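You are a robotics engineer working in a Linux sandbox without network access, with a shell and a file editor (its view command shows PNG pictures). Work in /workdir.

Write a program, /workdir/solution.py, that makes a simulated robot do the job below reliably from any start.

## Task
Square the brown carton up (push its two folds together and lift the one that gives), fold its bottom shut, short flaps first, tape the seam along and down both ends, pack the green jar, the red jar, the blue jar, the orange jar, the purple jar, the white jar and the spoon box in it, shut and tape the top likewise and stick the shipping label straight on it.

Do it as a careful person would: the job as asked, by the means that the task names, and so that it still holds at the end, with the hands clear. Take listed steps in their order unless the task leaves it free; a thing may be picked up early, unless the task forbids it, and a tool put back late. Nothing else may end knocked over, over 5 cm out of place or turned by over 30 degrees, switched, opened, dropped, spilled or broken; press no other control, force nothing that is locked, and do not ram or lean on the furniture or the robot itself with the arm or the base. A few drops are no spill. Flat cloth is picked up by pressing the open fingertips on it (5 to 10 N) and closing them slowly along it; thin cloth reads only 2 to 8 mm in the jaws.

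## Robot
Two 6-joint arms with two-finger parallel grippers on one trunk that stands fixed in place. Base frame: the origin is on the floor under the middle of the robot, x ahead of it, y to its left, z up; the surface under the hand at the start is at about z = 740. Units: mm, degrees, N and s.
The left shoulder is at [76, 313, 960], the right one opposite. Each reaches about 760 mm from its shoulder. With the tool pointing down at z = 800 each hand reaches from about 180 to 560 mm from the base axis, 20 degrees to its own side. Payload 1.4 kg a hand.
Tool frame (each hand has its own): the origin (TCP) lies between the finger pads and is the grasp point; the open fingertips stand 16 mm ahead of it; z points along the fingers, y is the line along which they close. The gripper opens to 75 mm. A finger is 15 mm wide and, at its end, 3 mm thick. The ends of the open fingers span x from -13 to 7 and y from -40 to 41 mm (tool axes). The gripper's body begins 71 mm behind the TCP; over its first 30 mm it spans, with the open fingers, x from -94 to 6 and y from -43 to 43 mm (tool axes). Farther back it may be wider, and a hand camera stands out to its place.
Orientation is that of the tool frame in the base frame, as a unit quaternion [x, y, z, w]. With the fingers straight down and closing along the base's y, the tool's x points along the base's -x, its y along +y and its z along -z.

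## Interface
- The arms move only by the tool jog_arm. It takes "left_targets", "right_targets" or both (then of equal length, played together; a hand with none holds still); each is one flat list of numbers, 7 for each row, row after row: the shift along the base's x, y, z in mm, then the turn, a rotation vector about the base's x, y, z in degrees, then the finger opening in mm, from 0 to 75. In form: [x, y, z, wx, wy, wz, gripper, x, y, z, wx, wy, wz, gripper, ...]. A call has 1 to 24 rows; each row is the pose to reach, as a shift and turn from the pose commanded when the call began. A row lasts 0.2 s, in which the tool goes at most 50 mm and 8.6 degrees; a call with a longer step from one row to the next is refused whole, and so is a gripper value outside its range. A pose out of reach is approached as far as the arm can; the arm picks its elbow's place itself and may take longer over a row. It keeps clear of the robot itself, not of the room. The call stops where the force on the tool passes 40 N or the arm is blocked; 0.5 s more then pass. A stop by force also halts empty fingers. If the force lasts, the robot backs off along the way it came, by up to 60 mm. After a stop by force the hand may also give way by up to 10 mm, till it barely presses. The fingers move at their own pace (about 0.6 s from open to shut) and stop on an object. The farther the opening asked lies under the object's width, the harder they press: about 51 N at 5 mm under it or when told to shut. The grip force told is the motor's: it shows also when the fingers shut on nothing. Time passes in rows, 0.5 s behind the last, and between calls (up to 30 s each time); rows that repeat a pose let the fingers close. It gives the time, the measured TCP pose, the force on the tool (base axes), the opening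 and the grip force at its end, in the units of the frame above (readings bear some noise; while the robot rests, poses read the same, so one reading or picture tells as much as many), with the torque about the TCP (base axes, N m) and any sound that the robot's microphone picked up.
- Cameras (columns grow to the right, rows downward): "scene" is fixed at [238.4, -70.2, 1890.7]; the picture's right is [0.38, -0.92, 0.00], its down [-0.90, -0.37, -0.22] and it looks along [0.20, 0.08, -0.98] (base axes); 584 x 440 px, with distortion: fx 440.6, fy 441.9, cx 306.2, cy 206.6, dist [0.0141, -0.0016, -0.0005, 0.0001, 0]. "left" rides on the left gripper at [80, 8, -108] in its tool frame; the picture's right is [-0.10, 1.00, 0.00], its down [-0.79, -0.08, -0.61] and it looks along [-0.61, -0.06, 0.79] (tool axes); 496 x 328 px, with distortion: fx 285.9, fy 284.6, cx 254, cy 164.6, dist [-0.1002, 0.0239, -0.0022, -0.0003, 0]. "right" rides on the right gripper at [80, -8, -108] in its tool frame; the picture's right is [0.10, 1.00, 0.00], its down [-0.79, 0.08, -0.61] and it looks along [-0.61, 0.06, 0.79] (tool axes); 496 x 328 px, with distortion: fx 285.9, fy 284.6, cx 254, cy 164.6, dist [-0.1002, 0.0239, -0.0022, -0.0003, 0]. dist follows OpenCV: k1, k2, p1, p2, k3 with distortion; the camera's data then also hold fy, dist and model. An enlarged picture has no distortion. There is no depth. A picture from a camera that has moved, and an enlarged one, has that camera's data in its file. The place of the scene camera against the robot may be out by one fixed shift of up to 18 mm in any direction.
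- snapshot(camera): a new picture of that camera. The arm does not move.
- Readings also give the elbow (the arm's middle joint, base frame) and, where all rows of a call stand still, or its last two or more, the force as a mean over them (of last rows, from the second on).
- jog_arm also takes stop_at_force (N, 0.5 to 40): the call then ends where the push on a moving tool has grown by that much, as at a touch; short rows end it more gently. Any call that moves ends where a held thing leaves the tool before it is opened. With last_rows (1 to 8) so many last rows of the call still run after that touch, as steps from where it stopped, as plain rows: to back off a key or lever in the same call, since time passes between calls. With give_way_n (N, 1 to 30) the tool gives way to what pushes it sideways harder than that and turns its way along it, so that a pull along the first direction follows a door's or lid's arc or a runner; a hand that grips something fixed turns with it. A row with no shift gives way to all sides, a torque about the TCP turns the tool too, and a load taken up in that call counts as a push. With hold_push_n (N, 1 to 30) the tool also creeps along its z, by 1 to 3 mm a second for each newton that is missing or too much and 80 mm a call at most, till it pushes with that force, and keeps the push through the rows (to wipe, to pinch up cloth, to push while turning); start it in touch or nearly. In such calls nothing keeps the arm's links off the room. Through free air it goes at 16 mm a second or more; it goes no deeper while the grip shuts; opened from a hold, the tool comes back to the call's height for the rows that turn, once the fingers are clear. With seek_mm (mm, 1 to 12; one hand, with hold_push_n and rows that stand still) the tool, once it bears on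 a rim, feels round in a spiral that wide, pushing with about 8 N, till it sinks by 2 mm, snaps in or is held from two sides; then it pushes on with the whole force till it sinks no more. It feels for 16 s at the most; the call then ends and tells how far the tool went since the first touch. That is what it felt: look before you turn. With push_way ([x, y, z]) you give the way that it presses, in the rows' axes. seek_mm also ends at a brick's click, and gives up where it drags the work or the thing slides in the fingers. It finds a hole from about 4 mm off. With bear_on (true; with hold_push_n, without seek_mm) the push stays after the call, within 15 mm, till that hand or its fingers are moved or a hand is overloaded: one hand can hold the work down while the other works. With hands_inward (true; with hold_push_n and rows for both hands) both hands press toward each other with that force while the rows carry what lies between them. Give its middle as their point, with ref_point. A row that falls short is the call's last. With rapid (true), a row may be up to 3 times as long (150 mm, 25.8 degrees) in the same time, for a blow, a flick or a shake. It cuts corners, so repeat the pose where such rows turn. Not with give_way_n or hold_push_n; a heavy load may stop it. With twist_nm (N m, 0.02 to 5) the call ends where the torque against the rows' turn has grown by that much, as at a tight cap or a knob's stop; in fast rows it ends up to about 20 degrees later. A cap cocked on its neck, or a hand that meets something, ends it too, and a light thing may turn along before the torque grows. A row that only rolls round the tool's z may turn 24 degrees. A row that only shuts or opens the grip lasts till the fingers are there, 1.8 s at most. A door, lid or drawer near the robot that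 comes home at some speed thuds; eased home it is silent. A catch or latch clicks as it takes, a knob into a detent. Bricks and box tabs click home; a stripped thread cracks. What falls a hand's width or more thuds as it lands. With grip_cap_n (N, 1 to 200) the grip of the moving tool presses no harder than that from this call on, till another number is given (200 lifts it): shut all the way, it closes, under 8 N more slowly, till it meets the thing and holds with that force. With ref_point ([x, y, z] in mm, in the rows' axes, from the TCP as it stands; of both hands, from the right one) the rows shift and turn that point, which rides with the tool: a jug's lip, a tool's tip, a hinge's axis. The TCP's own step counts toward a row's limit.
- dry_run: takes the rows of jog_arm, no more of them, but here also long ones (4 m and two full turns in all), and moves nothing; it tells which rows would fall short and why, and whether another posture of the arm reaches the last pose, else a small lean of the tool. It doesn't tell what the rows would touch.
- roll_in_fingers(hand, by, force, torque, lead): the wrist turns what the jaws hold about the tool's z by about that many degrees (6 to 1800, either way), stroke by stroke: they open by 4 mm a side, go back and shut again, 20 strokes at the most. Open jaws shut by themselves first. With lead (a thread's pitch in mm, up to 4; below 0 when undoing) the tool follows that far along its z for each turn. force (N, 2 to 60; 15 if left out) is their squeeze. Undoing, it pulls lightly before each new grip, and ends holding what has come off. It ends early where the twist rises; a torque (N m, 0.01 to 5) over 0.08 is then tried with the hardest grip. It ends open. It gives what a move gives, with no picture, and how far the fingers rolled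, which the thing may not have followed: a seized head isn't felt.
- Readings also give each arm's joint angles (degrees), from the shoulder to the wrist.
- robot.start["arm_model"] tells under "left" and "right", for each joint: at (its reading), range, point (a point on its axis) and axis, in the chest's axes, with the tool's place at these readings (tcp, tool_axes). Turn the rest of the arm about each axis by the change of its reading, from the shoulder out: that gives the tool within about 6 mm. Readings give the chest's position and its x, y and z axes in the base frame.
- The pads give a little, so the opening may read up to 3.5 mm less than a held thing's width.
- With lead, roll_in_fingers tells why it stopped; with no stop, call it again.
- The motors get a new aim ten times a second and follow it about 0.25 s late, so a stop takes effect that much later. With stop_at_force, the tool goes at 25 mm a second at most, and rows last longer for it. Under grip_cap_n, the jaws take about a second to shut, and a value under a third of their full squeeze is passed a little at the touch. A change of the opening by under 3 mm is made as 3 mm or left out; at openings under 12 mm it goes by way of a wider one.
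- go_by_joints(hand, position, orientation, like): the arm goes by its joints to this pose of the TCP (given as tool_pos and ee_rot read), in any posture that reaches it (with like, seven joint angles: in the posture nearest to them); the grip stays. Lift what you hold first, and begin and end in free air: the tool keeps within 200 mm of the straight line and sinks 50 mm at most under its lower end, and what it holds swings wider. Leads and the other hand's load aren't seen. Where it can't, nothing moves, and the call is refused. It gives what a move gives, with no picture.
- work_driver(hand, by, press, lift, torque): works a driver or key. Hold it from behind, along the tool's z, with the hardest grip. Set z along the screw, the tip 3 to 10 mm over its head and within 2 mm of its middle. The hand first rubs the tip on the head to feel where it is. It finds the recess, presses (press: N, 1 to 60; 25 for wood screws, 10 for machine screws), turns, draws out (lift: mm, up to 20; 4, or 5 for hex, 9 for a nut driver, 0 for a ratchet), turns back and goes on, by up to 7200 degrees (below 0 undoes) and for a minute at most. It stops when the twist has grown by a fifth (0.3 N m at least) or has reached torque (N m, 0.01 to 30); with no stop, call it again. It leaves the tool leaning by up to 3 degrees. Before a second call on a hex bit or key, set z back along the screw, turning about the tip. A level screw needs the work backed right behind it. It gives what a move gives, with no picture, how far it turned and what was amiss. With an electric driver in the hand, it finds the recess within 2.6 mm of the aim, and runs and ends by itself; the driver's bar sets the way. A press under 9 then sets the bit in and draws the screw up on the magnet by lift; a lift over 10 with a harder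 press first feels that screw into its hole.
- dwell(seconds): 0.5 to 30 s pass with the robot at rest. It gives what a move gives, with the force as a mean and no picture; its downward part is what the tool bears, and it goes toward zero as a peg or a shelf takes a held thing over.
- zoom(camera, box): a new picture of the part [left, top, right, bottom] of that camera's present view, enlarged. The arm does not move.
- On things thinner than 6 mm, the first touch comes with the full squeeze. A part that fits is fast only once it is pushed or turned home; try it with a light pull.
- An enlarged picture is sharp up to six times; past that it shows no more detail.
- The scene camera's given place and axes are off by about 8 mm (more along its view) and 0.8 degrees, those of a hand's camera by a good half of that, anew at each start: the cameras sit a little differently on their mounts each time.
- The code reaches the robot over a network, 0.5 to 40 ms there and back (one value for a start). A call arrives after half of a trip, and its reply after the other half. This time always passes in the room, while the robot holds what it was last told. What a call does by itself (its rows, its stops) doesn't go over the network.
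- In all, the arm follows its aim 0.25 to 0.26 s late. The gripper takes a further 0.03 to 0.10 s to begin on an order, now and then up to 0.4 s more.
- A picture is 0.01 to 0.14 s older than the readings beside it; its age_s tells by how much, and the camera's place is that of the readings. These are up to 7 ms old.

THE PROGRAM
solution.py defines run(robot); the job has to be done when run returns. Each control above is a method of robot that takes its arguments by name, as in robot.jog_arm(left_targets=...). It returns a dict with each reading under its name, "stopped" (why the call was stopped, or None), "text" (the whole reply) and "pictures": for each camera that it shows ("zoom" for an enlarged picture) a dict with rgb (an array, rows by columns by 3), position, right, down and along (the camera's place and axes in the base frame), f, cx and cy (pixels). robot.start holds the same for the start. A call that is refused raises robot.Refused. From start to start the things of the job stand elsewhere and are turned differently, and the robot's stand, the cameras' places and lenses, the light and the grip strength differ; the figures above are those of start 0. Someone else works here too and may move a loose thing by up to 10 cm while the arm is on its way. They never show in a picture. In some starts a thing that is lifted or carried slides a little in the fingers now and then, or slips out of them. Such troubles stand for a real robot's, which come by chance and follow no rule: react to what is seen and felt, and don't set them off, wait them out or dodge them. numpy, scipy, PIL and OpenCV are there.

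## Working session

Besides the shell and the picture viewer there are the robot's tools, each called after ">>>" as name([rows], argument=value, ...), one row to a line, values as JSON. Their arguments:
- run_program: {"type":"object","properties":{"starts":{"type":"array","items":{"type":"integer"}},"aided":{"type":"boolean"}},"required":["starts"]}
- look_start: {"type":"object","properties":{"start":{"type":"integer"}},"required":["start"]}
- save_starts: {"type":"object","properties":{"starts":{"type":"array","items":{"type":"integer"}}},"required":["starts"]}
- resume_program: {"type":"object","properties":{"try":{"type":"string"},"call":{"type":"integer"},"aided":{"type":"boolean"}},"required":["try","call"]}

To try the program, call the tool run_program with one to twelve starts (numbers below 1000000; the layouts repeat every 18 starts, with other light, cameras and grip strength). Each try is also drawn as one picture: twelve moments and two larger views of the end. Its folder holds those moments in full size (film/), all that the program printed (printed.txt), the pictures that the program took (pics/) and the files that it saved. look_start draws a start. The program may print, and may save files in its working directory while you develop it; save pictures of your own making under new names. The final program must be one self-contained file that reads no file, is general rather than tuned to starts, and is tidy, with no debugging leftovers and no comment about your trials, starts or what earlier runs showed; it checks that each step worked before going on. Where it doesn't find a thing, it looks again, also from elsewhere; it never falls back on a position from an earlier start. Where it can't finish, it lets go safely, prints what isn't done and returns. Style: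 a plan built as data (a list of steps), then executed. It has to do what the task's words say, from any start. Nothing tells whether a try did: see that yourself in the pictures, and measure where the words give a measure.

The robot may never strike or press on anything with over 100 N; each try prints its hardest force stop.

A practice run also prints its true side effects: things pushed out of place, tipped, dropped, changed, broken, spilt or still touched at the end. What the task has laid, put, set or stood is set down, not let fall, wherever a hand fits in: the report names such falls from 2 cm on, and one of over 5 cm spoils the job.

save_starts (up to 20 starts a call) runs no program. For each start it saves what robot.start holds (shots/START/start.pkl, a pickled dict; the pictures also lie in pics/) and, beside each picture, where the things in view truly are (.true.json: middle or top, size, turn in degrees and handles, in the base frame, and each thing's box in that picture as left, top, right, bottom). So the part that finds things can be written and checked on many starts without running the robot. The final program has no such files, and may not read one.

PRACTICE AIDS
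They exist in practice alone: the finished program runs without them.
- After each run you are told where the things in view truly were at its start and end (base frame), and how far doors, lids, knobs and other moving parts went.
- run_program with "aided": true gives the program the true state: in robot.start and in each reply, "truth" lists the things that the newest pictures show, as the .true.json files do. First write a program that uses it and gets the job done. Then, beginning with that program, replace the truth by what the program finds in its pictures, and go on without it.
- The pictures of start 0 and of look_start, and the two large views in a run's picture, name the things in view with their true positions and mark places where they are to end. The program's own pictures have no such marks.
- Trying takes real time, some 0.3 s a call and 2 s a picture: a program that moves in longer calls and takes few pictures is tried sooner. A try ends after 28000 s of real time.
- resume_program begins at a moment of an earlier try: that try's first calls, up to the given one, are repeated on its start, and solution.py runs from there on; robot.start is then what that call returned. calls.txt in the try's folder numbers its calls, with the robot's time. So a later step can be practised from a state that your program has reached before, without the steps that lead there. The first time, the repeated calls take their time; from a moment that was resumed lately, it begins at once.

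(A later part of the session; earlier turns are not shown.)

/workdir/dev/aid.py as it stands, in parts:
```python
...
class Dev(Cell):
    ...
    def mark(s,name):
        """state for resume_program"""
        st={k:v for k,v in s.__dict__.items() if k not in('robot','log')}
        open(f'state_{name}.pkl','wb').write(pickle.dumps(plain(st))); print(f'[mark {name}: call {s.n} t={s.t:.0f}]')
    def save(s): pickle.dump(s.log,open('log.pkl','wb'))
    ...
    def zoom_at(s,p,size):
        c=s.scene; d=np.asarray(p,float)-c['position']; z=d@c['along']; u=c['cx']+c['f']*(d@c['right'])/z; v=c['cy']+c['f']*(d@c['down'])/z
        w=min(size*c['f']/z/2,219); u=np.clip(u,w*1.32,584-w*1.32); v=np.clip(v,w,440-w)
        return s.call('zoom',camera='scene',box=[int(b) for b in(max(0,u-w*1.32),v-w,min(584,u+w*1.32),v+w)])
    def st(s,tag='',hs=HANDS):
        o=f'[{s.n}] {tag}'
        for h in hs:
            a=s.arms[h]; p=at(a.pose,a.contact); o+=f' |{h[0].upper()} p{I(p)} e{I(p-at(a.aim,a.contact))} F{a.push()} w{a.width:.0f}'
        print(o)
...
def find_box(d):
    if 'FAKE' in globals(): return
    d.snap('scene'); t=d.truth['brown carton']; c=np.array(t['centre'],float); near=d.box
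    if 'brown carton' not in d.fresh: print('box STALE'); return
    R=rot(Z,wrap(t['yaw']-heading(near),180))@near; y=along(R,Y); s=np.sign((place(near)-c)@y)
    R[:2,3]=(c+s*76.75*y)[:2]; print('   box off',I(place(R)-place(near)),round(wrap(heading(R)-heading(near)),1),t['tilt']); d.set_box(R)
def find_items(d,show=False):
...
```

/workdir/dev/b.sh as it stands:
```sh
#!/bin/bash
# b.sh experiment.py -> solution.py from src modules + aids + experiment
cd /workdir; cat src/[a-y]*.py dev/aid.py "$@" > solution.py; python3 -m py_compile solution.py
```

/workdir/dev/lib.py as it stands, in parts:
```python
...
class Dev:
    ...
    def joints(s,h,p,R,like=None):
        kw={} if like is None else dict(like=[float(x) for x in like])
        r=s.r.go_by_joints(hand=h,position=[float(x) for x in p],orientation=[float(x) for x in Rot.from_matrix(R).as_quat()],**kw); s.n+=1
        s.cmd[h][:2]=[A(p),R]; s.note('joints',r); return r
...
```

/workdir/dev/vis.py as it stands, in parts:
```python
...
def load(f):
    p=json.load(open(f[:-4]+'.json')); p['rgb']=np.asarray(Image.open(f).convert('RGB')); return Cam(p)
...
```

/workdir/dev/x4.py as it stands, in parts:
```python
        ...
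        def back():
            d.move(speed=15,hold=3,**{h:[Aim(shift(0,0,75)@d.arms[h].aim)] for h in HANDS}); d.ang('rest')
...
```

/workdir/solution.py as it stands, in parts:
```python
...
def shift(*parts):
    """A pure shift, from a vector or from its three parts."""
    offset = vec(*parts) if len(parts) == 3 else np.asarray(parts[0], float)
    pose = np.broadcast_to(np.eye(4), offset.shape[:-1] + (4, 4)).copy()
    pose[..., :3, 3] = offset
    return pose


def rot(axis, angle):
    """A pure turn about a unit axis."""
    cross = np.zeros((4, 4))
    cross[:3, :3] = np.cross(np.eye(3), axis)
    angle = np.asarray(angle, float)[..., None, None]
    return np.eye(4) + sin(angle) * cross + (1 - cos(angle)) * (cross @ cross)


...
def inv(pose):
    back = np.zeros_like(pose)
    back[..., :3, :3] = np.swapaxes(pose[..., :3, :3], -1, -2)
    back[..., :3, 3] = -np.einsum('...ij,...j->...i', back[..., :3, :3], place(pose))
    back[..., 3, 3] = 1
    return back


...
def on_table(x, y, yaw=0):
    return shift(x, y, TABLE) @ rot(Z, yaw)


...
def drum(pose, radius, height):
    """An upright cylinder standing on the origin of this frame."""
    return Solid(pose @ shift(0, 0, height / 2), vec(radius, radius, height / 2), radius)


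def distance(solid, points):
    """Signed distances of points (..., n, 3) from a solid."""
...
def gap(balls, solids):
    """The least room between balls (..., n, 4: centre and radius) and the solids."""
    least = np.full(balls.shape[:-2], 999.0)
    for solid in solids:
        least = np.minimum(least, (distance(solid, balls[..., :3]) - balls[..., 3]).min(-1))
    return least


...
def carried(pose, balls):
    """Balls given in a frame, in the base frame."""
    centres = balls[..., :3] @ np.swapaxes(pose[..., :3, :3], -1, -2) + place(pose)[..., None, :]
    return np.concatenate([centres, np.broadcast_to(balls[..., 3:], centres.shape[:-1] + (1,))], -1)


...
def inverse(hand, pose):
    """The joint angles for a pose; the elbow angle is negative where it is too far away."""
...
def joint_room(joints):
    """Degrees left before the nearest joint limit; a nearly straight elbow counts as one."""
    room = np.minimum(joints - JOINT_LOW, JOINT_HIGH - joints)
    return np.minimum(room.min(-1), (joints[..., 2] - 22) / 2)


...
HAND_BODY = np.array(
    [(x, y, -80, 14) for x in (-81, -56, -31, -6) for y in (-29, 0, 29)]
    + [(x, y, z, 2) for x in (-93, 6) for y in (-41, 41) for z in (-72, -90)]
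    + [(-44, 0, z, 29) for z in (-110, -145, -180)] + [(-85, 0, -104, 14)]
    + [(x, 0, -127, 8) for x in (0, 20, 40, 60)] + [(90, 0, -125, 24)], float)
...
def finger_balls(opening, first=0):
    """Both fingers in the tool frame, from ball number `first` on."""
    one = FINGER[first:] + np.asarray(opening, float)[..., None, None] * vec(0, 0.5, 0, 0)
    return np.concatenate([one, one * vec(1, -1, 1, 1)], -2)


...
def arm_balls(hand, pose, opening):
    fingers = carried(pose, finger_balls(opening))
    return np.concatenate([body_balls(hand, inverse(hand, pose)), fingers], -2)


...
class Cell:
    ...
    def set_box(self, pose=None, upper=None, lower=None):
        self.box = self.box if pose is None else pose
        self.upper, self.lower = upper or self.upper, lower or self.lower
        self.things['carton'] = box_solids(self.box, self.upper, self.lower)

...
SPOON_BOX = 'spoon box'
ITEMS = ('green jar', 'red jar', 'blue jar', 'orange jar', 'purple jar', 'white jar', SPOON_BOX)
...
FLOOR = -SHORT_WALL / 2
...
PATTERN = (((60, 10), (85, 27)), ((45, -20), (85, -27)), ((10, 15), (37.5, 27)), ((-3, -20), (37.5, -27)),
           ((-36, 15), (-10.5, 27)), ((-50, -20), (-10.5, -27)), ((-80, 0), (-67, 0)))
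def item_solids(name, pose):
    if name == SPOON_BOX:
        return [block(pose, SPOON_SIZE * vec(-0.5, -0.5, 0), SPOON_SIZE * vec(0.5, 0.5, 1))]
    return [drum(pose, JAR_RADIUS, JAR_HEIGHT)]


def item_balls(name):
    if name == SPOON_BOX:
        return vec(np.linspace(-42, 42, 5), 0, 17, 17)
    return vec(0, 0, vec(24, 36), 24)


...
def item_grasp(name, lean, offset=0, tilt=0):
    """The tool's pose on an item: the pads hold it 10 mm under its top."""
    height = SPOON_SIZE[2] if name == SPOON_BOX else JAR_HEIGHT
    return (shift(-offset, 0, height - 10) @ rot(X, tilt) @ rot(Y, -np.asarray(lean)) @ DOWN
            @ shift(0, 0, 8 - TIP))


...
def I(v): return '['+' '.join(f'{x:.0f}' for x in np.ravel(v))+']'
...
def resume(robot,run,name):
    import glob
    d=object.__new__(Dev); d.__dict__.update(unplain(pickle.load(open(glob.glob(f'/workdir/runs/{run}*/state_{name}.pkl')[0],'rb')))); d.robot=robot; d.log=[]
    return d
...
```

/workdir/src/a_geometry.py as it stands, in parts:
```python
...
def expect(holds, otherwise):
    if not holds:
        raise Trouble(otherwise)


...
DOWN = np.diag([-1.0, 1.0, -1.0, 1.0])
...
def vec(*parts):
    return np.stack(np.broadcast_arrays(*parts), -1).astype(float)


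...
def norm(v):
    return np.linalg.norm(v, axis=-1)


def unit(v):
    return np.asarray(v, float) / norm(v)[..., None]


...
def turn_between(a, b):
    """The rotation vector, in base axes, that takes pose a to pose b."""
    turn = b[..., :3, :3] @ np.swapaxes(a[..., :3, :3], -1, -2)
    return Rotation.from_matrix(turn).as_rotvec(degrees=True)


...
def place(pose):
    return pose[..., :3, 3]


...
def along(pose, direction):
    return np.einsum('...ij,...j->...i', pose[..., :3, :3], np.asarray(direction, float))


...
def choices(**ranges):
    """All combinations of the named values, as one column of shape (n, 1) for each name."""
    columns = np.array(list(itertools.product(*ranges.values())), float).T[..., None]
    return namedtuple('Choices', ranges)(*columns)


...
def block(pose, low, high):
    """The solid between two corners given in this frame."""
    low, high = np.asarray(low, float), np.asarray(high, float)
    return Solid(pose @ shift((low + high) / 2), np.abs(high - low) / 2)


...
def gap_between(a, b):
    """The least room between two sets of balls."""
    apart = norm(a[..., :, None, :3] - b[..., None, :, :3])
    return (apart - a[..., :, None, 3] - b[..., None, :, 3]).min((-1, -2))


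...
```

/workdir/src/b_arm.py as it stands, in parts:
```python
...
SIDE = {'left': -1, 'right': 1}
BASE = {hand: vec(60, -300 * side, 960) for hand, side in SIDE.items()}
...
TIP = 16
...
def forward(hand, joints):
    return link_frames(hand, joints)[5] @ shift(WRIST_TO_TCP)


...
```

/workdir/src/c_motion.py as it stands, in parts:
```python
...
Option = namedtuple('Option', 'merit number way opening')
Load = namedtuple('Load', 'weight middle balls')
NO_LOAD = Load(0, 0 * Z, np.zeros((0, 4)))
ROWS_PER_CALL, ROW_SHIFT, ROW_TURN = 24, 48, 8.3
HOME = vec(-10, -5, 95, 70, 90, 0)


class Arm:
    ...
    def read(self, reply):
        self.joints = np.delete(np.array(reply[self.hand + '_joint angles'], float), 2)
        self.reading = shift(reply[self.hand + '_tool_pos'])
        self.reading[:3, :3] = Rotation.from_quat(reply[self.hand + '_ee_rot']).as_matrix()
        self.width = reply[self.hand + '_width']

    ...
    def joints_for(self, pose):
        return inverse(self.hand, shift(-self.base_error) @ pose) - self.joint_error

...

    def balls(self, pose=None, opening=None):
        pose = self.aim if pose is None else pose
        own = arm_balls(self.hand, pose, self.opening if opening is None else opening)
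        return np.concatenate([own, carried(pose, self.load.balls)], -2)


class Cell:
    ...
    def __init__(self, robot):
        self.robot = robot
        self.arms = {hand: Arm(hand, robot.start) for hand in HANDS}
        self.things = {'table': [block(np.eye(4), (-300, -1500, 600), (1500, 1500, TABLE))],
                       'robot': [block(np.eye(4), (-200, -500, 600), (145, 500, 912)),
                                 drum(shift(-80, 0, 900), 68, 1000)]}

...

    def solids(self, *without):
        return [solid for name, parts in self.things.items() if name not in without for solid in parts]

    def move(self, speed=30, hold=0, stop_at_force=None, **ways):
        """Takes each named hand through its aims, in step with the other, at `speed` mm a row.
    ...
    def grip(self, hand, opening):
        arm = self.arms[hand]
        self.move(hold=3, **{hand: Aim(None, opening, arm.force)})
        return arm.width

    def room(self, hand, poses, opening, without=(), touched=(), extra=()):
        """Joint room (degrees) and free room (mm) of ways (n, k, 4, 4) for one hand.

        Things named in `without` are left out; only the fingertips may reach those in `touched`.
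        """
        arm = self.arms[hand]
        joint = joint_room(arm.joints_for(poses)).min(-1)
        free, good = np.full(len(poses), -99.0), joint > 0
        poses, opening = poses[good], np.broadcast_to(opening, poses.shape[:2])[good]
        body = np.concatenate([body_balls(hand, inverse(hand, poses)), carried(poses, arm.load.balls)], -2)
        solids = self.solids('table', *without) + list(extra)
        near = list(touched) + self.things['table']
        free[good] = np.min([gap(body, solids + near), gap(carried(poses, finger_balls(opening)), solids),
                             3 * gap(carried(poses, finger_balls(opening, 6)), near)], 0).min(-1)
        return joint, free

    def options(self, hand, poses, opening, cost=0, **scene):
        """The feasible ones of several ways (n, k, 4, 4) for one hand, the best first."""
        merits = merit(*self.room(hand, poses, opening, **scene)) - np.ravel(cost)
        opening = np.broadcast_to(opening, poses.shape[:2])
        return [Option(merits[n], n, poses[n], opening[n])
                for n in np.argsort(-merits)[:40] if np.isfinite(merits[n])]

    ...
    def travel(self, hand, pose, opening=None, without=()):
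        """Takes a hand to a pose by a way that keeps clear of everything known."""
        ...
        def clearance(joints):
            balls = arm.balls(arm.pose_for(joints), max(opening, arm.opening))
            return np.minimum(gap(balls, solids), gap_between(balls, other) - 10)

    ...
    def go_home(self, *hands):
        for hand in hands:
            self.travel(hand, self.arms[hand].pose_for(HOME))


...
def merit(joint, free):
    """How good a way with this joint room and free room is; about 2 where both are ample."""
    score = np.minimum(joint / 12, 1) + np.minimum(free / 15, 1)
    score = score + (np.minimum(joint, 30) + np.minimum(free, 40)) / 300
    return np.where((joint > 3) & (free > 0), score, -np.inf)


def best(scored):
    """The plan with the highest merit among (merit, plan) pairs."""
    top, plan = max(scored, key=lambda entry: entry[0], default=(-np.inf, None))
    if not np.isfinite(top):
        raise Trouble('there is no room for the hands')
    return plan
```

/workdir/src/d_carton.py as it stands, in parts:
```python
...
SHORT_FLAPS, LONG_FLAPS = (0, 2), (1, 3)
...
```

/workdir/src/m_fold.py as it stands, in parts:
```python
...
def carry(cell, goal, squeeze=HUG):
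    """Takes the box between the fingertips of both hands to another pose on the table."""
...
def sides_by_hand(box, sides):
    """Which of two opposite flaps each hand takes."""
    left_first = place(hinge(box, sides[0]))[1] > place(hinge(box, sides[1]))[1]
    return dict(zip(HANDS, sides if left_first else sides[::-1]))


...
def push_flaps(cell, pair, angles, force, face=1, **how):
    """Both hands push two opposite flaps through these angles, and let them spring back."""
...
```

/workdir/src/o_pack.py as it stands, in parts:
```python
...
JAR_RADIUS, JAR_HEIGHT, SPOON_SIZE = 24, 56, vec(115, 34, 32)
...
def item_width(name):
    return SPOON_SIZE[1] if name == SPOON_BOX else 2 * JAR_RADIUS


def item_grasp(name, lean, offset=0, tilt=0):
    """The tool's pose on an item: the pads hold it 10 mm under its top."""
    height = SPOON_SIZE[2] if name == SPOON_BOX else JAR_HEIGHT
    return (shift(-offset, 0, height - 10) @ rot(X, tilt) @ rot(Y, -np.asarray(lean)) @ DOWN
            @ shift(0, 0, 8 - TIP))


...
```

```bash
cd /workdir; cat > dev/t22.py <<'EOF'
import sys,pickle,time; sys.path.insert(0,'/workdir')
from solution import *
class R: start=pickle.load(open('/workdir/shots/6/start.pkl','rb'))
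d=resume(R,'040','spread'); d.set_box(on_table(385,20,90)@shift(0,0,49)); floor=d.box@shift(0,0,FLOOR)
ins=[s for k in range(6) for s in item_solids(ITEMS[k],floor@shift(*PATTERN[k][1],0))]; C=d.things['carton']
stops=np.array([(60,0,175),(-80,0,100),(-80,0,42),(-67,0,5),(-67,0,0),(-67,0,30),(-67,0,90),(60,0,150)])
for lean in(-20,-10,0,10,20):
  for off in(15,30,45):
    g=item_grasp(SPOON_BOX,lean,off); P=floor@shift(stops)@rot(Z,270)@g
    F=carried(P,finger_balls(34)); B=carried(P,HAND_BODY)
    print(lean,off,'joint',I(joint_room(inverse('left',P)).min()),'plate',I(gap(B[:,:24],C)[1:6]),'cam',I(gap(B[:,24:],C)[1:6]),'fing',I(gap(F,C)[1:6]),I(gap(F,ins)[1:6]),'own',I(gap(carried(P@inv(g),item_balls(SPOON_BOX)),C+ins)[2]))
EOF
python3 dev/t22.py
```

```text
-20 15 joint [-167] plate [5 -21 -29 -29 -21] cam [89 37 5 2 26] fing [-8 -8 -8 -8 -8] [64 26 -1 -3 9] own [13]
-20 30 joint [-158] plate [0 -15 -18 -18 -15] cam [91 34 -3 -8 22] fing [-5 -5 -5 -5 -5] [63 25 -3 -5 10] own [13]
-20 45 joint [-149] plate [4 -12 -12 -12 -12] cam [91 34 -3 -8 22] fing [10 -2 2 2 2] [64 24 -5 -6 9] own [13]
-10 15 joint [-141] plate [18 -12 -12 -12 -12] cam [82 24 -13 -18 12] fing [-5 -13 -13 -13 -13] [64 26 -0 -1 11] own [13]
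-10 30 joint [-132] plate [20 -12 -12 -12 -12] cam [83 27 -4 -6 16] fing [4 1 2 2 2] [63 25 2 -1 10] own [13]
-10 45 joint [-8] plate [24 3 3 0 3] cam [87 34 0 -4 24] fing [18 1 2 2 8] [64 25 2 -1 10] own [13]
0 15 joint [3] plate [34 -5 -9 -9 -9] cam [72 20 -8 -8 11] fing [12 -3 -3 -3 -3] [64 26 5 1 11] own [13]
0 30 joint [8] plate [39 10 6 6 6] cam [77 29 -3 -3 17] fing [21 4 3 2 11] [64 26 3 1 10] own [13]
0 45 joint [12] plate [44 22 18 14 21] cam [84 29 -2 -2 17] fing [23 4 3 2 11] [65 26 3 1 10] own [13]
10 15 joint [17] plate [51 10 10 10 10] cam [65 20 -9 -9 8] fing [29 4 3 2 9] [63 26 4 1 11] own [13]
10 30 joint [19] plate [43 20 16 12 20] cam [74 23 -6 -6 11] fing [30 4 3 2 11] [63 26 3 1 10] own [13]
10 45 joint [22] plate [37 5 5 5 5] cam [81 24 -1 -1 13] fing [16 4 3 2 11] [65 27 3 3 11] own [13]
20 15 joint [24] plate [40 19 12 8 19] cam [62 14 -7 -7 2] fing [30 3 3 2 10] [63 25 3 -0 11] own [13]
20 30 joint [26] plate [33 4 4 4 4] cam [73 19 -9 -9 8] fing [21 3 3 2 10] [63 26 3 3 10] own [13]
20 45 joint [27] plate [31 -8 -8 -8 -8] cam [78 23 5 5 13] fing [8 1 1 1 1] [64 27 5 3 11] own [13]
```

```bash
cd /workdir; python3 - <<'EOF'
p='/workdir/src/o_pack.py'; s=open(p).read()
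i=s.index('def item_grasp')
s=s[:i]+'''Hold = namedtuple('Hold', 'lean offset depth')


def item_grasp(name, hold, tilt=0):
    """The tool's pose on an item: leaning, off its middle, the pads this deep under its top."""
    height = SPOON_SIZE[2] if name == SPOON_BOX else JAR_HEIGHT
    return (shift(-hold.offset, 0, height - hold.depth) @ rot(X, tilt) @ rot(Y, -hold.lean) @ DOWN
            @ shift(0, 0, 8 - TIP))


def packing_holds(name):
    if name == SPOON_BOX:
        return [Hold(lean, offset, 6) for lean in (-8, 0, 10, 20) for offset in (20, 32, 44)]
    return [Hold(lean, 0, 10) for lean in (-16, -8, 0, 8, 16, 24)]


def moving_holds(name):
    if name == SPOON_BOX:
        return [Hold(lean, offset, 13) for lean in (0, 15, -15, 30, 45) for offset in (0, -35, 35)]
    return [Hold(lean, 0, 18 - lean / 6) for lean in (0, 15, -15, 30, 42, 52, 58, 63)]


def item_spins(name):
    return range(0, 360, 180 if name == SPOON_BOX else 15)


def table_options(cell, hand, name, pose, hold, taking=True):
    """Ways down to an item's place on the table, and back up. The jaws straighten a skew spoon box."""
    slack = (0, -12, 12, -25, 25) if name == SPOON_BOX and taking else (0,)
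    c = choices(spin=item_spins(name), opening=(75, item_width(name) + 14), slant=(0, 0.6), skew=slack,
                tilt=slack if hold.depth > 10 else (0,))
    away = unit((place(pose) - place(cell.box)) * (X + Y))
    lifts = shift(vec(85, 45, 15, 0)[:, None] * (Z + c.slant[..., None] * away))
    offset = shift(-hold.offset, 0, 0)
    poses = lifts @ pose @ rot(Z, c.spin) @ offset @ rot(Z, c.skew) @ inv(offset) @ item_grasp(name, hold, c.tilt)
    own = gap(carried(lifts[:, :2] @ pose, item_balls(name)), cell.solids('table', name)).min(-1)
    cost = (75 - c.opening) / 60 * (1 + np.abs(c.skew)) + (np.abs(c.skew) + np.abs(c.tilt)) / 40 + c.slant / 4
    return cell.options(hand, poses, c.opening, np.where(own > 0, cost.ravel(), np.inf), without=[name])


def pack_options(cell, hand, name, hold):
    """Ways to lower an item into the box and slide it to its place, nudging its neighbours along."""
    c = choices(spin=item_spins(name), tilt=(0, -8, 8) if name == SPOON_BOX else (0,), back=(0, -8, 12))
    floor = cell.box @ rot(Z, 90 * sides_by_hand(cell.box, SHORT_FLAPS)['left']) @ shift(0, 0, FLOOR)
    start, end = PATTERN[ITEMS.index(name)]
    entry = -60 * SIDE[hand]
    stops = np.array([(entry, 0, 175), (start[0], start[1] / 2, 100), (*start, 42), (*end, 5),
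                      (*end, 3 * (name == SPOON_BOX)), (*end, 30), (end[0], 0, 90), (entry, 0, 150)])
    stops = stops - c.back[..., None] * np.isin(range(8), (1, 2))[:, None] * X
    grasp = item_grasp(name, hold, c.tilt)
    poses = floor @ shift(stops) @ rot(Z, 90 + c.spin) @ grasp
    packed = ITEMS[:ITEMS.index(name)]
    inside = [solid for other in packed for solid in cell.things[other]]
    around = cell.solids('table', name, *packed)
    fingers, own = carried(poses, finger_balls(item_width(name))), carried(poses @ inv(grasp), item_balls(name))
    free = np.min([gap(carried(poses, HAND_BODY), around + inside).min(-1), gap(fingers, around).min(-1) + 5,
                   gap(fingers[:, 2], inside) + 3, gap(own[:, 2], around + inside)], 0)
    nudge = np.maximum(0, -gap(fingers[:, 4], inside))
    merits = merit(joint_room(cell.arms[hand].joints_for(poses)).min(-1), 2 * free) - nudge / 20
    merits = merits - np.ravel(np.abs(c.tilt) + np.abs(c.back)) / 100
    return [Option(merits[n], n, poses[n], 0) for n in np.argsort(-merits)[:1] if np.isfinite(merits[n])]


def take_item(cell, hand, name, hold, option):
    arm = cell.arms[hand]
    cell.travel(hand, option.way[0], option.opening[0])
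    cell.move(speed=15, hold=1, **{hand: map(Aim, option.way[1:])})
    width = cell.grip(hand, 0); cell.st('gripped', [hand])
    expect(abs(width - item_width(name)) < 6, f'the hand missed the {name}')
    del cell.things[name]
    arm.load = Load(1.2, 0 * Z, carried(inv(item_grasp(name, hold)), item_balls(name)))
    cell.move(speed=15, **{hand: map(Aim, option.way[-2::-1])})


def leave_item(cell, hand, name, hold, way_in, opening, way_out):
    arm = cell.arms[hand]
    cell.travel(hand, way_in[0])
    cell.move(speed=18, hold=1, **{hand: map(Aim, way_in[1:-2])}); cell.st('down', [hand])
    cell.move(speed=8, hold=1, **{hand: map(Aim, way_in[-2:])}); cell.st('slid', [hand])
    arm.load = NO_LOAD
    cell.grip(hand, opening)
    cell.move(speed=15, **{hand: map(Aim, way_out)})
    cell.set_item(name, way_in[-1] @ inv(item_grasp(name, hold)))


def move_item(cell, name, suits):
    """Sets an item down on a bare place of the table whose pose `suits` gives a good merit."""
    takes = [(options[0].merit - abs(hold.lean) / 150, hand, hold, options[0])
             for hand in HANDS for hold in moving_holds(name)
             if (options := table_options(cell, hand, name, cell.items[name], hold))]
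    takes = sorted(takes, key=lambda take: -take[0])[:3]
    c = choices(x=range(200, 600, 30), y=range(-260, 480, 30), yaw=range(0, 180, 45 if name == SPOON_BOX else 180))
    spots = on_table(c.x, c.y, c.yaw)[:, 0]
    room = gap(carried(spots, item_balls(name)), cell.solids('table', name))
    costs = np.abs(norm(place(spots) - BASE['left']) - 440) / 100 + norm(place(spots) - place(cell.items[name])) / 300
    costs = np.where((room > 20) & cell.bare(place(spots)), costs - np.minimum(room, 70) / 30, np.inf)
    plans = []
    for spot in spots[np.argsort(costs)[:np.isfinite(costs).sum()]]:
        worth = suits(spot)
        plans += [(worth + score + puts[0].merit, (hand, hold, take, puts[0])) for score, hand, hold, take in takes
                  if np.isfinite(worth) and (puts := table_options(cell, hand, name, spot, hold, taking=False))]
        if len(plans) > 10:
            break
    hand, hold, take, put = best(plans)
    print('move', name, hand, hold, take.merit.round(2), put.merit.round(2), I(place(put.way[-1])))
    take_item(cell, hand, name, hold, take)
    leave_item(cell, hand, name, hold, put.way, put.opening[0], put.way[-2::-1])
    cell.go_home(hand)


def pack(cell, name):
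    puts = [(hand, hold, options[0]) for hand in HANDS for hold in packing_holds(name)
            if (options := pack_options(cell, hand, name, hold))]
    puts = sorted(puts, key=lambda put: -put[2].merit)[:6]

    def plan_from(pose):
        return max([(put.merit + takes[0].merit, (hand, hold, takes[0], put)) for hand, hold, put in puts
                    if (takes := table_options(cell, hand, name, pose, hold))],
                   key=lambda plan: plan[0], default=(-np.inf, None))

    print(name, [(hand[0], *hold[:2], round(float(put.merit), 1)) for hand, hold, put in puts], plan_from(cell.items[name])[0])
    if puts and plan_from(cell.items[name])[0] < puts[0][2].merit + 1:
        move_item(cell, name, lambda pose: plan_from(pose)[0])
        find_items(cell)
    hand, hold, take, put = best([plan_from(cell.items[name])])
    print(hand, hold, take.merit.round(2), put.merit.round(2))
    take_item(cell, hand, name, hold, take)
    leave_item(cell, hand, name, hold, put.way[:5], item_width(name) + 5, put.way[5:])
    cell.go_home(hand)
'''
open(p,'w').write(s)
p='/workdir/src/c_motion.py'; s=open(p).read()
s=s.replace('''    def solids(self, *without):''','''    def set_item(self, name, pose):
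        self.items[name], self.things[name] = pose, item_solids(name, pose)

    def bare(self, points):
        return (points[..., 0] > 240) & (points[..., 1] < 330)

    def solids(self, *without):''')
open(p,'w').write(s)
EOF
cat > dev/x10.py <<'EOF'
def run(robot):
    d=resume(robot,'040','flipped')
    try:
        d.things['basket']=[block(on_table(438,475),(-140,-105,0),(140,105,65))]
        carry(d,on_table(360,-5,90)@shift(0,0,49)); find_box(d)
        push_flaps(d,SHORT_FLAPS,(0,-15,-30,-50,-75,-95),4,face=-1,radius=55); d.go_home(*HANDS); find_box(d)
        d.travel('right',shift(-60,-100,-60)@d.arms['right'].aim)
        for k,n in enumerate(ITEMS):
            t0=time.time(); pack(d,n); find_box(d); find_items(d,True); d.mark(f'p{k}'); print(round(time.time()-t0))
        d.zoom_at(place(d.box),300)
    finally: d.save()
EOF
dev/b.sh dev/x10.py; time python3 dev/fake.py 6 2>&1 | grep -v "^\[\|^$\|lw=" | cut -c1-200
```

```text
green jar [('l', 24, 0, 1.8), ('r', 24, 0, 1.8), ('l', 16, 0, 1.8), ('l', 8, 0, 1.7), ('r', 16, 0, 1.5), ('r', 0, 0, 1.3)] 2.7985641093103375
left Hold(lean=8, offset=0, depth=10) 1.05 1.75
2
red jar [('l', 24, 0, 1.8), ('r', 24, 0, 1.8), ('l', 16, 0, 1.8), ('l', 8, 0, 1.7), ('l', 0, 0, 1.6), ('r', 16, 0, 1.5)] 3.6511452468114607
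left Hold(lean=8, offset=0, depth=10) 1.91 1.75
1
blue jar [('r', 24, 0, 1.8), ('r', 16, 0, 1.8), ('r', 8, 0, 1.7), ('l', 8, 0, 1.7), ('r', 0, 0, 1.4), ('l', 0, 0, 1.2)] 3.2307509498798184
left Hold(lean=0, offset=0, depth=10) 2.02 1.21
1
orange jar [('r', 24, 0, 1.8), ('r', 16, 0, 1.8), ('r', 8, 0, 1.7), ('l', 8, 0, 1.7), ('r', 0, 0, 1.4), ('l', -8, 0, 1.3)] 3.9217170644833703
left Hold(lean=8, offset=0, depth=10) 2.18 1.75
1
purple jar [('r', 16, 0, 1.8), ('l', 16, 0, 1.8), ('r', -8, 0, 1.8), ('l', 24, 0, 1.8), ('r', 8, 0, 1.7), ('l', 8, 0, 1.7)] 3.807751321036285
left Hold(lean=24, offset=0, depth=10) 2.05 1.76
1
white jar [('r', 16, 0, 1.8), ('l', 16, 0, 1.8), ('l', 24, 0, 1.8), ('r', 8, 0, 1.7), ('l', 8, 0, 1.7), ('r', -8, 0, 1.4)] 4.002500255079056
left Hold(lean=16, offset=0, depth=10) 2.23 1.77
1
spoon box [('l', -8, 44, 1.1), ('r', -8, 44, 1.0)] -inf
move spoon box left Hold(lean=0, offset=35, depth=13) 1.88 2.21 [405 280 767]
left Hold(lean=-8, offset=44, depth=6) 2.19 1.09
2
real	0m18.544s
user	0m17.875s
sys	0m0.848s
```

>>> resume_program(try="040_start6", call=241, aided=true)

```text
start 6: the program crashed; ended at 449 s after 22 calls; force stops 0; side effects: none; picture: runs/042_start6/film.png
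truly, at the start (base frame, mm): brown carton middle [373.0, 5.0, 742.0], turned -90.0 degrees; green jar middle [244.0, 161.0, 768.0], turned 162.0 degrees; brown carton inside top [333.0, 5.0, 818.0], turned -90.0 degrees; red jar middle [242.0, 236.0, 768.0], turned 97.0 degrees; blue jar middle [449.0, 180.0, 768.0], turned 134.0 degrees; orange jar middle [317.0, 239.0, 768.0], turned -89.0 degrees; purple jar middle [575.0, 93.0, 768.0], turned -171.0 degrees; white jar middle [446.0, 279.0, 768.0], turned -28.0 degrees; spoon box middle [600.0, 204.0, 756.0], turned 100.0 degrees; shipping label middle [483.0, -465.0, 815.0], turned -90.0 degrees; brown carton front bottom flap middle [289.0, 5.0, 742.0], turned to 0.0 degrees (shut 90.0, open 0.0); brown carton left bottom flap middle [293.0, 40.0, 748.0], turned to 0.0 degrees (shut 90.0, open 0.0); brown carton back bottom flap middle [289.0, -145.0, 751.0], turned to 0.0 degrees (shut 90.0, open 0.0); brown carton left wall middle [373.0, 40.0, 748.0], turned to 2.0 degrees (shut 90.0, open 0.0); brown carton back wall middle [373.0, -145.0, 751.0], turned to 178.0 degrees (shut 90.0, open 0.0); brown carton right bottom flap middle [293.0, -180.0, 744.0], turned to -0.0 degrees (shut 90.0, open 0.0)
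truly, at the end (base frame, mm): brown carton middle [435.0, -5.0, 787.0], turned -90.0 degrees; green jar middle [244.0, 161.0, 768.0], turned 162.0 degrees; brown carton inside top [358.0, -5.0, 748.0], turned -90.0 degrees; red jar middle [242.0, 236.0, 768.0], turned 97.0 degrees; blue jar middle [449.0, 180.0, 768.0], turned 134.0 degrees; orange jar middle [317.0, 239.0, 768.0], turned -89.0 degrees; purple jar middle [575.0, 93.0, 768.0], turned -171.0 degrees; white jar middle [446.0, 279.0, 768.0], turned -28.0 degrees; spoon box middle [600.0, 204.0, 756.0], turned 100.0 degrees; shipping label middle [483.0, -465.0, 815.0], turned -90.0 degrees; brown carton left top flap middle [357.0, 137.0, 853.0], turned to -51.4 degrees (shut 90.0, open 0.0); brown carton left wall middle [358.0, 107.0, 787.0], turned to 89.6 degrees (shut 90.0, open 0.0); brown carton left bottom flap middle [358.0, 69.0, 746.0], turned to 89.9 degrees (shut 90.0, open 0.0); brown carton back wall middle [281.0, -6.0, 787.0], turned to 90.4 degrees (shut 90.0, open 0.0); brown carton back top flap middle [282.0, -6.0, 871.0], turned to 1.3 degrees (shut 90.0, open 0.0); brown carton back bottom flap middle [319.0, -6.0, 742.0], turned to 90.1 degrees (shut 90.0, open 0.0)
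truly, parts that move: brown carton front bottom flap turns from 90 (shut) to 0 (open) degrees: 0 at the start, 0 to 90.3 on the way, 90.3 at the end; brown carton left bottom flap turns from 90 (shut) to 0 (open) degrees: 0 at the start, 0 to 90 on the way, 89.9 at the end; brown carton back bottom flap turns from 90 (shut) to 0 (open) degrees: 0 at the start, 0 to 90.4 on the way, 90.1 at the end; brown carton left wall turns from 90 (shut) to 0 (open) degrees: 2 at the start, 2 to 89.6 on the way, 89.6 at the end; brown carton back wall turns from 90 (shut) to 0 (open) degrees: 178 at the start, 90.4 to 178 on the way, 90.4 at the end; brown carton right bottom flap turns from 90 (shut) to 0 (open) degrees: -0 at the start, -0 to 91 on the way, 90 at the end; brown carton right wall turns from 90 (shut) to 0 (open) degrees: 89.6 at the start, 89.6 to 89.6 on the way, 89.6 at the end; brown carton left top flap turns from 90 (shut) to 0 (open) degrees: -0 at the start, -96.7 to -0 on the way, -51.4 at the end
[(np.float64(2.21), array([ 0. , -0.7, -0.7]), array([-0. , -0.7, -0.7])), (np.float64(2.21), array([ 0.2,  0.7, -0.7]), array([ 0.2,  0.7, -0.7]))]
[245] carried |L p[383 104 831] e[1 -3 1] F[ 0.3 -5.9  0.4] w0 |R p[382 -122 832] e[-0 2 1] F[ 0.9  7.3 -0.5] w0
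     lw=90 rw=90 bbf=90 lbf=90 rbf=90? fbf=90? [457 -7 798] y-90 t90
[247] carried |L p[362 108 832] e[1 -3 2] F[ 0.3 -6.8 -0.4] w0 |R p[361 -119 832] e[-1 2 1] F[ 1.1  8.4 -1.9] w0
     lw=90 rw=90 bbf=90 lbf=90 rbf=90? fbf=90? [436 -3 799] y-90 t90
[249] carried |L p[363 108 814] e[2 -3 2] F[-0.2 -5.3  0.6] w0 |R p[361 -119 816] e[-1 2 3] F[ 1.6 11.7 -4.9] w0
     lw=90 rw=90 bbf=90 lbf=90 rbf=90? fbf=90? [436 -3 799] y-90 t90
box STALE
[255] pushed |L p[361 155 827] e[-0 -4 -0] F[ 0.2  0.2 -3.1] w0 |R p[361 -166 827] e[-1 3 -1] F[-0.  -0.3 -2.6] w0
     lw=90 rw=90 bbf=90 lbf=90 rbf=90? fbf=90? ltf=-97 rtf=-96 [436 -3 799] y-90 t90
   box off [-2 0 0] 0.0 90
green jar [('l', 24, 0, 1.8), ('r', 24, 0, 1.8), ('l', 16, 0, 1.8), ('l', 8, 0, 1.7), ('r', 16, 0, 1.5), ('r', 0, 0, 1.3)] 2.79912732949775
left Hold(lean=8, offset=0, depth=10) 1.05 1.75
[263] ["left hand out of reach, approached as far as the arm can: row 6 (row 6: the arm would meet the robot's body; short by 18.0 mm and 0.0 degrees)"]
Traceback (most recent call last):
  File "solution.py", line 1263, in run
    t0=time.time(); pack(d,n); find_box(d); find_items(d,True); d.mark(f'p{k}'); print(round(time.time()-t0))
                    ~~~~^^^^^
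  File "solution.py", line 1137, in pack
    take_item(cell, hand, name, hold, take)
    ~~~~~~~~~^^^^^^^^^^^^^^^^^^^^^^^^^^^^^^
  File "solution.py", line 1077, in take_item
    cell.move(speed=15, hold=1, **{hand: map(Aim, option.way[1:])})
    ~~~~~~~~~^^^^^^^^^^^^^^^^^^^^^^^^^^^^^^^^^^^^^^^^^^^^^^^^^^^^^^
  File "solution.py", line 422, in move
    return self.play(rows + rows[-1:] * hold, stop_at_force)
           ~~~~~~~~~^^^^^^^^^^^^^^^^^^^^^^^^^^^^^^^^^^^^^^^^
  File "solution.py", line 453, in play
    raise Trouble(reply['stopped'] or 'an arm fell short of its aim')
<run_path>.Trouble: an arm fell short of its aim
```

```bash
cd /workdir; cat > dev/t23.py <<'EOF'
import sys,pickle,time; sys.path.insert(0,'/workdir')
from solution import *
L=pickle.load(open('runs/042_start6/log.pkl','rb')); e=L[-1]; P=e['arms']['left']['reading']; print(P, e['left_joint angles'])
slab=block(np.eye(4), (-200, -500, 600), (145, 500, 912)); pole=drum(shift(-80, 0, 900), 68, 1000)
B=arm_balls('left',P,75); dd=distance(slab,B[:,:3])-B[:,3]; k=dd.argsort()[:4]; print(dd[k],B[k],k, gap(B,[pole]))
EOF
python3 dev/t23.py; cat runs/030_start6/printed.txt | head -40 | cut -c1-220; tail -5 runs/042_start6/calls.txt | cut -c1-400; ls runs/042_start6/film
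```

```text
[[  0.9   0.5  -0.1 238.9]
 [  0.5  -0.9  -0.1 161.1]
 [ -0.1   0.   -1.  811.5]
 [  0.    0.    0.    1. ]] [42.6, 2.3, 0.0, 143.1, 36.0, 82.0, -106.8]
[-6.3 -0.3  1.8  5. ] [[150.7 167.2 876.4  12. ]
 [146.7 155.3 895.1   2. ]
 [148.7 156.8 912.9   2. ]
 [164.  151.7 901.5  14. ]] [90 22 23 10] 204.86087511443122
right [ 82.8  15.9 795.7] right hand would fall short: row 1, 2, 3, 4, 5, 6, 7, 8, 9, 10, 11, 12, 13, 14, 15, 16, 17, 18, 19, 20, 21 (row 1: the arm would meet the robot's body; short by 36.0 mm and 31.0 degrees; no clea
right [ 51.  -14.9 856.4] right hand would fall short: row 3, 4, 5, 6, 7, 8, 9, 10, 11, 12, 13, 14, 15, 16, 17, 18, 19, 20, 21 (row 3: the arm would meet the robot's body; short by 8.0 mm and 0.0 degrees; no clear postur
right [  74.1   72.1 1152.7] right hand would fall short: row 17, 18, 19, 20, 21 (row 17: the arm would meet the robot's body; short by 13.0 mm and 0.0 degrees; no clear posture reaches the last pose from here)
right [ -2.7  74.7 887.1] right hand would fall short: row 5, 6, 7, 8, 9, 10, 11, 12, 13, 14, 15, 16, 17, 18, 19, 20, 21 (row 5: the arm would meet the robot's body; short by 5.0 mm and 0.0 degrees; no clear posture reac
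90 647
259 437.0 s snapshot
260 438.6 s jog_arm
261 446.1 s jog_arm
262 447.0 s jog_arm
263 448.7 s jog_arm
00_347s.png
01_367s.png
02_389s.png
03_397s.png
04_406s.png
05_408s.png
06_408s.png
07_409s.png
08_411s.png
09_432s.png
10_437s.png
11_449s.png
```

```bash
cd /workdir; python3 - <<'EOF'
p='/workdir/src/c_motion.py'; s=open(p).read()
s=s.replace('''HOME = vec(-10, -5, 95, 70, 90, 0)
''','''HOME = vec(-10, -5, 95, 70, 90, 0)
TRUNK = [block(np.eye(4), (-200, -500, 600), (145, 500, 912)), drum(shift(-80, 0, 900), 68, 1000)]
''')
s=s.replace("""TABLE))],
                       'robot': [block(np.eye(4), (-200, -500, 600), (145, 500, 912)),
                                 drum(shift(-80, 0, 900), 68, 1000)]}""","""TABLE))], 'robot': TRUNK}""")
s=s.replace('''    def balls(self, pose=None, opening=None):''','''    def trunk_room(self, joints):
        """The room from the trunk as the robot itself reckons it, by its readings."""
        return gap(arm_balls(self.hand, forward(self.hand, joints), 75), TRUNK)

    def balls(self, pose=None, opening=None):''')
s=s.replace('''        joint = joint_room(arm.joints_for(poses)).min(-1)
''','''        joints = arm.joints_for(poses)
        joint = joint_room(joints).min(-1)
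''').replace('''3 * gap(carried(poses, finger_balls(opening, 6)), near)], 0)''','''3 * gap(carried(poses, finger_balls(opening, 6)), near),
                             arm.trunk_room(joints[good])], 0)''')
s=s.replace("return np.minimum(gap(balls, solids), gap_between(balls, other) - 10)","return np.min([gap(balls, solids), gap_between(balls, other) - 10, arm.trunk_room(joints)], 0)")
open(p,'w').write(s)
EOF
dev/b.sh dev/x10.py; time python3 dev/fake.py 6 2>&1 | grep -v "^\[\|^$\|lw=" | cut -c1-200 | head -5
```

```text
green jar [('l', 24, 0, 1.8), ('r', 24, 0, 1.8), ('l', 16, 0, 1.8), ('l', 8, 0, 1.7), ('r', 16, 0, 1.5), ('r', 0, 0, 1.3)] 2.636038512966861
move green jar left Hold(lean=-15, offset=0, depth=20.5) 1.05 2.0 [382 309 783]
left Hold(lean=24, offset=0, depth=10) 2.17 1.79
4
red jar [('l', 24, 0, 1.8), ('r', 24, 0, 1.8), ('l', 16, 0, 1.8), ('l', 8, 0, 1.7), ('l', 0, 0, 1.6), ('r', 16, 0, 1.5)] 3.615820786087445
real	0m23.301s
user	0m22.767s
sys	0m0.725s
```

>>> resume_program(try="040_start6", call=241, aided=true)

```text
start 6: the program crashed; ended at 447 s after 21 calls; force stops 0; side effects: none; picture: runs/043_start6/film.png
truly, at the start (base frame, mm): brown carton middle [373.0, 5.0, 742.0], turned -90.0 degrees; green jar middle [244.0, 161.0, 768.0], turned 162.0 degrees; brown carton inside top [333.0, 5.0, 818.0], turned -90.0 degrees; red jar middle [242.0, 236.0, 768.0], turned 97.0 degrees; blue jar middle [449.0, 180.0, 768.0], turned 134.0 degrees; orange jar middle [317.0, 239.0, 768.0], turned -89.0 degrees; purple jar middle [575.0, 93.0, 768.0], turned -171.0 degrees; white jar middle [446.0, 279.0, 768.0], turned -28.0 degrees; spoon box middle [600.0, 204.0, 756.0], turned 100.0 degrees; shipping label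 middle [483.0, -465.0, 815.0], turned -90.0 degrees; brown carton front bottom flap middle [289.0, 5.0, 742.0], turned to 0.0 degrees (shut 90.0, open 0.0); brown carton left bottom flap middle [293.0, 40.0, 748.0], turned to 0.0 degrees (shut 90.0, open 0.0); brown carton back bottom flap middle [289.0, -145.0, 751.0], turned to 0.0 degrees (shut 90.0, open 0.0); brown carton left wall middle [373.0, 40.0, 748.0], turned to 2.0 degrees (shut 90.0, open 0.0); brown carton back wall middle [373.0, -145.0, 751.0], turned to 178.0 degrees (shut 90.0, open 0.0); brown carton right bottom flap middle [293.0, -180.0, 744.0], turned to -0.0 degrees (shut 90.0, open 0.0)
truly, at the end (base frame, mm): brown carton middle [435.0, -5.0, 787.0], turned -90.0 degrees; green jar middle [244.0, 161.0, 768.0], turned 162.0 degrees; brown carton inside top [358.0, -5.0, 748.0], turned -90.0 degrees; red jar middle [242.0, 236.0, 768.0], turned 97.0 degrees; blue jar middle [449.0, 180.0, 768.0], turned 134.0 degrees; orange jar middle [317.0, 239.0, 768.0], turned -89.0 degrees; white jar middle [446.0, 279.0, 768.0], turned -28.0 degrees; shipping label middle [483.0, -465.0, 815.0], turned -90.0 degrees; brown carton left top flap middle [357.0, 136.0, 853.0], turned to -51.4 degrees (shut 90.0, open 0.0); brown carton left wall middle [357.0, 106.0, 787.0], turned to 89.6 degrees (shut 90.0, open 0.0); brown carton left bottom flap middle [358.0, 68.0, 746.0], turned to 89.9 degrees (shut 90.0, open 0.0); brown carton back top flap middle [282.0, -6.0, 871.0], turned to 1.3 degrees (shut 90.0, open 0.0); brown carton back wall middle [282.0, -6.0, 787.0], turned to 90.4 degrees (shut 90.0, open 0.0); brown carton back bottom flap middle [320.0, -6.0, 742.0], turned to 90.1 degrees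 (shut 90.0, open 0.0); brown carton front bottom flap middle [397.0, -5.0, 742.0], turned to 90.2 degrees (shut 90.0, open 0.0); red tape gun middle [375.0, -319.0, 769.0], turned 42.0 degrees
truly, parts that move: brown carton front bottom flap turns from 90 (shut) to 0 (open) degrees: 0 at the start, 0 to 90.2 on the way, 90.2 at the end; brown carton left bottom flap turns from 90 (shut) to 0 (open) degrees: 0 at the start, 0 to 90 on the way, 89.9 at the end; brown carton back bottom flap turns from 90 (shut) to 0 (open) degrees: 0 at the start, 0 to 90.2 on the way, 90.1 at the end; brown carton left wall turns from 90 (shut) to 0 (open) degrees: 2 at the start, 2 to 89.6 on the way, 89.6 at the end; brown carton back wall turns from 90 (shut) to 0 (open) degrees: 178 at the start, 90.4 to 178 on the way, 90.4 at the end; brown carton right bottom flap turns from 90 (shut) to 0 (open) degrees: -0 at the start, -0 to -0 on the way, -0 at the end; brown carton right wall turns from 90 (shut) to 0 (open) degrees: 89.6 at the start, 89.6 to 89.6 on the way, 89.6 at the end; brown carton right top flap turns from 90 (shut) to 0 (open) degrees: -0 at the start, -95.2 to -0 on the way, -50.2 at the end
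7, -0.7]), array([-0. , -0.7, -0.7])), (np.float64(2.21), array([ 0.2,  0.7, -0.7]), array([ 0.2,  0.7, -0.7]))]
[245] carried |L p[383 104 832] e[1 -3 2] F[ 0.3 -6.6 -0.4] w0 |R p[382 -123 832] e[-1 1 1] F[ 0.1  6.3 -0.1] w0
     lw=90 rw=90 bbf=90 lbf=90 rbf=90? fbf=90? [457 -8 799] y-90 t90
[247] carried |L p[362 108 831] e[1 -3 1] F[ 0.4 -5.6  0.5] w0 |R p[361 -119 831] e[-1 2 1] F[ 0.4  6.8 -0.5] w0
     lw=90 rw=90 bbf=90? lbf=90 rbf=90? fbf=90? [457 -8 799] y-90 t90
[249] carried |L p[362 108 815] e[1 -3 3] F[ 0.3 -7.1 -0.7] w0 |R p[361 -119 815] e[-0 2 2] F[ 0.4  7.  -0.9] w0
     lw=90 rw=90 bbf=90 lbf=90 rbf=90? fbf=90? [457 -8 799] y-90 t90
box STALE
[255] pushed |L p[361 155 827] e[-0 -4 -1] F[-0.8  0.7 -1.3] w0 |R p[361 -167 827] e[-0 3 -0] F[ 0.2 -0.3 -3.6] w0
     lw=90 rw=90 bbf=90? lbf=90 rbf=90? fbf=90? ltf=-97 rtf=-95 [457 -8 799] y-90 t90
   box off [-2 0 0] 0.0 90
green jar [('l', 24, 0, 1.8), ('r', 24, 0, 1.8), ('l', 16, 0, 1.8), ('l', 8, 0, 1.7), ('r', 16, 0, 1.5), ('r', 0, 0, 1.3)] 2.6369541729246215
move green jar left Hold(lean=-15, offset=0, depth=20.5) 1.07 2.0 [382 309 783]
[262] ["left hand out of reach, approached as far as the arm can: row 4 (row 4: the arm would meet the robot's body; short by 6.0 mm and 0.0 degrees)"]
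Traceback (most recent call last):
  File "solution.py", line 1268, in run
    t0=time.time(); pack(d,n); find_box(d); find_items(d,True); d.mark(f'p{k}'); print(round(time.time()-t0))
                    ~~~~^^^^^
  File "solution.py", line 1138, in pack
    move_item(cell, name, lambda pose: plan_from(pose)[0])
    ~~~~~~~~~^^^^^^^^^^^^^^^^^^^^^^^^^^^^^^^^^^^^^^^^^^^^^
  File "solution.py", line 1121, in move_item
    take_item(cell, hand, name, hold, take)
    ~~~~~~~~~^^^^^^^^^^^^^^^^^^^^^^^^^^^^^^
  File "solution.py", line 1082, in take_item
    cell.move(speed=15, hold=1, **{hand: map(Aim, option.way[1:])})
    ~~~~~~~~~^^^^^^^^^^^^^^^^^^^^^^^^^^^^^^^^^^^^^^^^^^^^^^^^^^^^^^
  File "solution.py", line 425, in move
    return self.play(rows + rows[-1:] * hold, stop_at_force)
           ~~~~~~~~~^^^^^^^^^^^^^^^^^^^^^^^^^^^^^^^^^^^^^^^^
  File "solution.py", line 456, in play
    raise Trouble(reply['stopped'] or 'an arm fell short of its aim')
<run_path>.Trouble: an arm fell short of its aim
```

```bash
cd /workdir; cat > dev/x11.py <<'EOF'
def run(robot):
    d=Dev(robot); rng=np.random.default_rng(1); out=[]
    while len(out)<260:
        h=HANDS[len(out)%2]; a=d.arms[h]
        R=rot(Z,rng.uniform(0,360))@rot(Y,rng.uniform(0,50))@rot(Z,rng.uniform(0,360))@DOWN
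        p=vec(rng.uniform(60,260),-SIDE[h]*rng.uniform(-60,480),rng.uniform(760,900)); u=-X if rng.random()<.6 else -Z
        P=shift(p+np.arange(-150,80,2.)[:,None]*u)@R; g=gap(arm_balls(h,P,75),TRUNK); k=np.argmax(g<0)
        if k<26 or k>len(P)-14: continue
        P=P[k-26:k+14:2]
        if joint_room(inverse(h,P)).min()<3: continue
        P=np.concatenate([[shift(60,0,60)@P[0]],P])
        if joint_room(inverse(h,P[0]))<3 or abs(inverse(h,P[0])-a.joints).max()>150: continue
        q=np.linspace(a.joints,inverse(h,P[0]),4)[1:-1]; P=np.concatenate([forward(h,q),P])
        rows=[float(x) for T in P for x in(*place(T-a.command),*turn_between(a.command,T),75)]
        try: t=robot.dry_run(**{h+'_targets':rows})['text']
        except robot.Refused as e: t='refused '+str(e)
        out.append((h,P,t))
    pickle.dump(out,open('probe.pkl','wb')); print(sum('refused' in o[2] for o in out),out[0][2][:300])
EOF
dev/b.sh dev/x11.py
```

```text
(no output)
```

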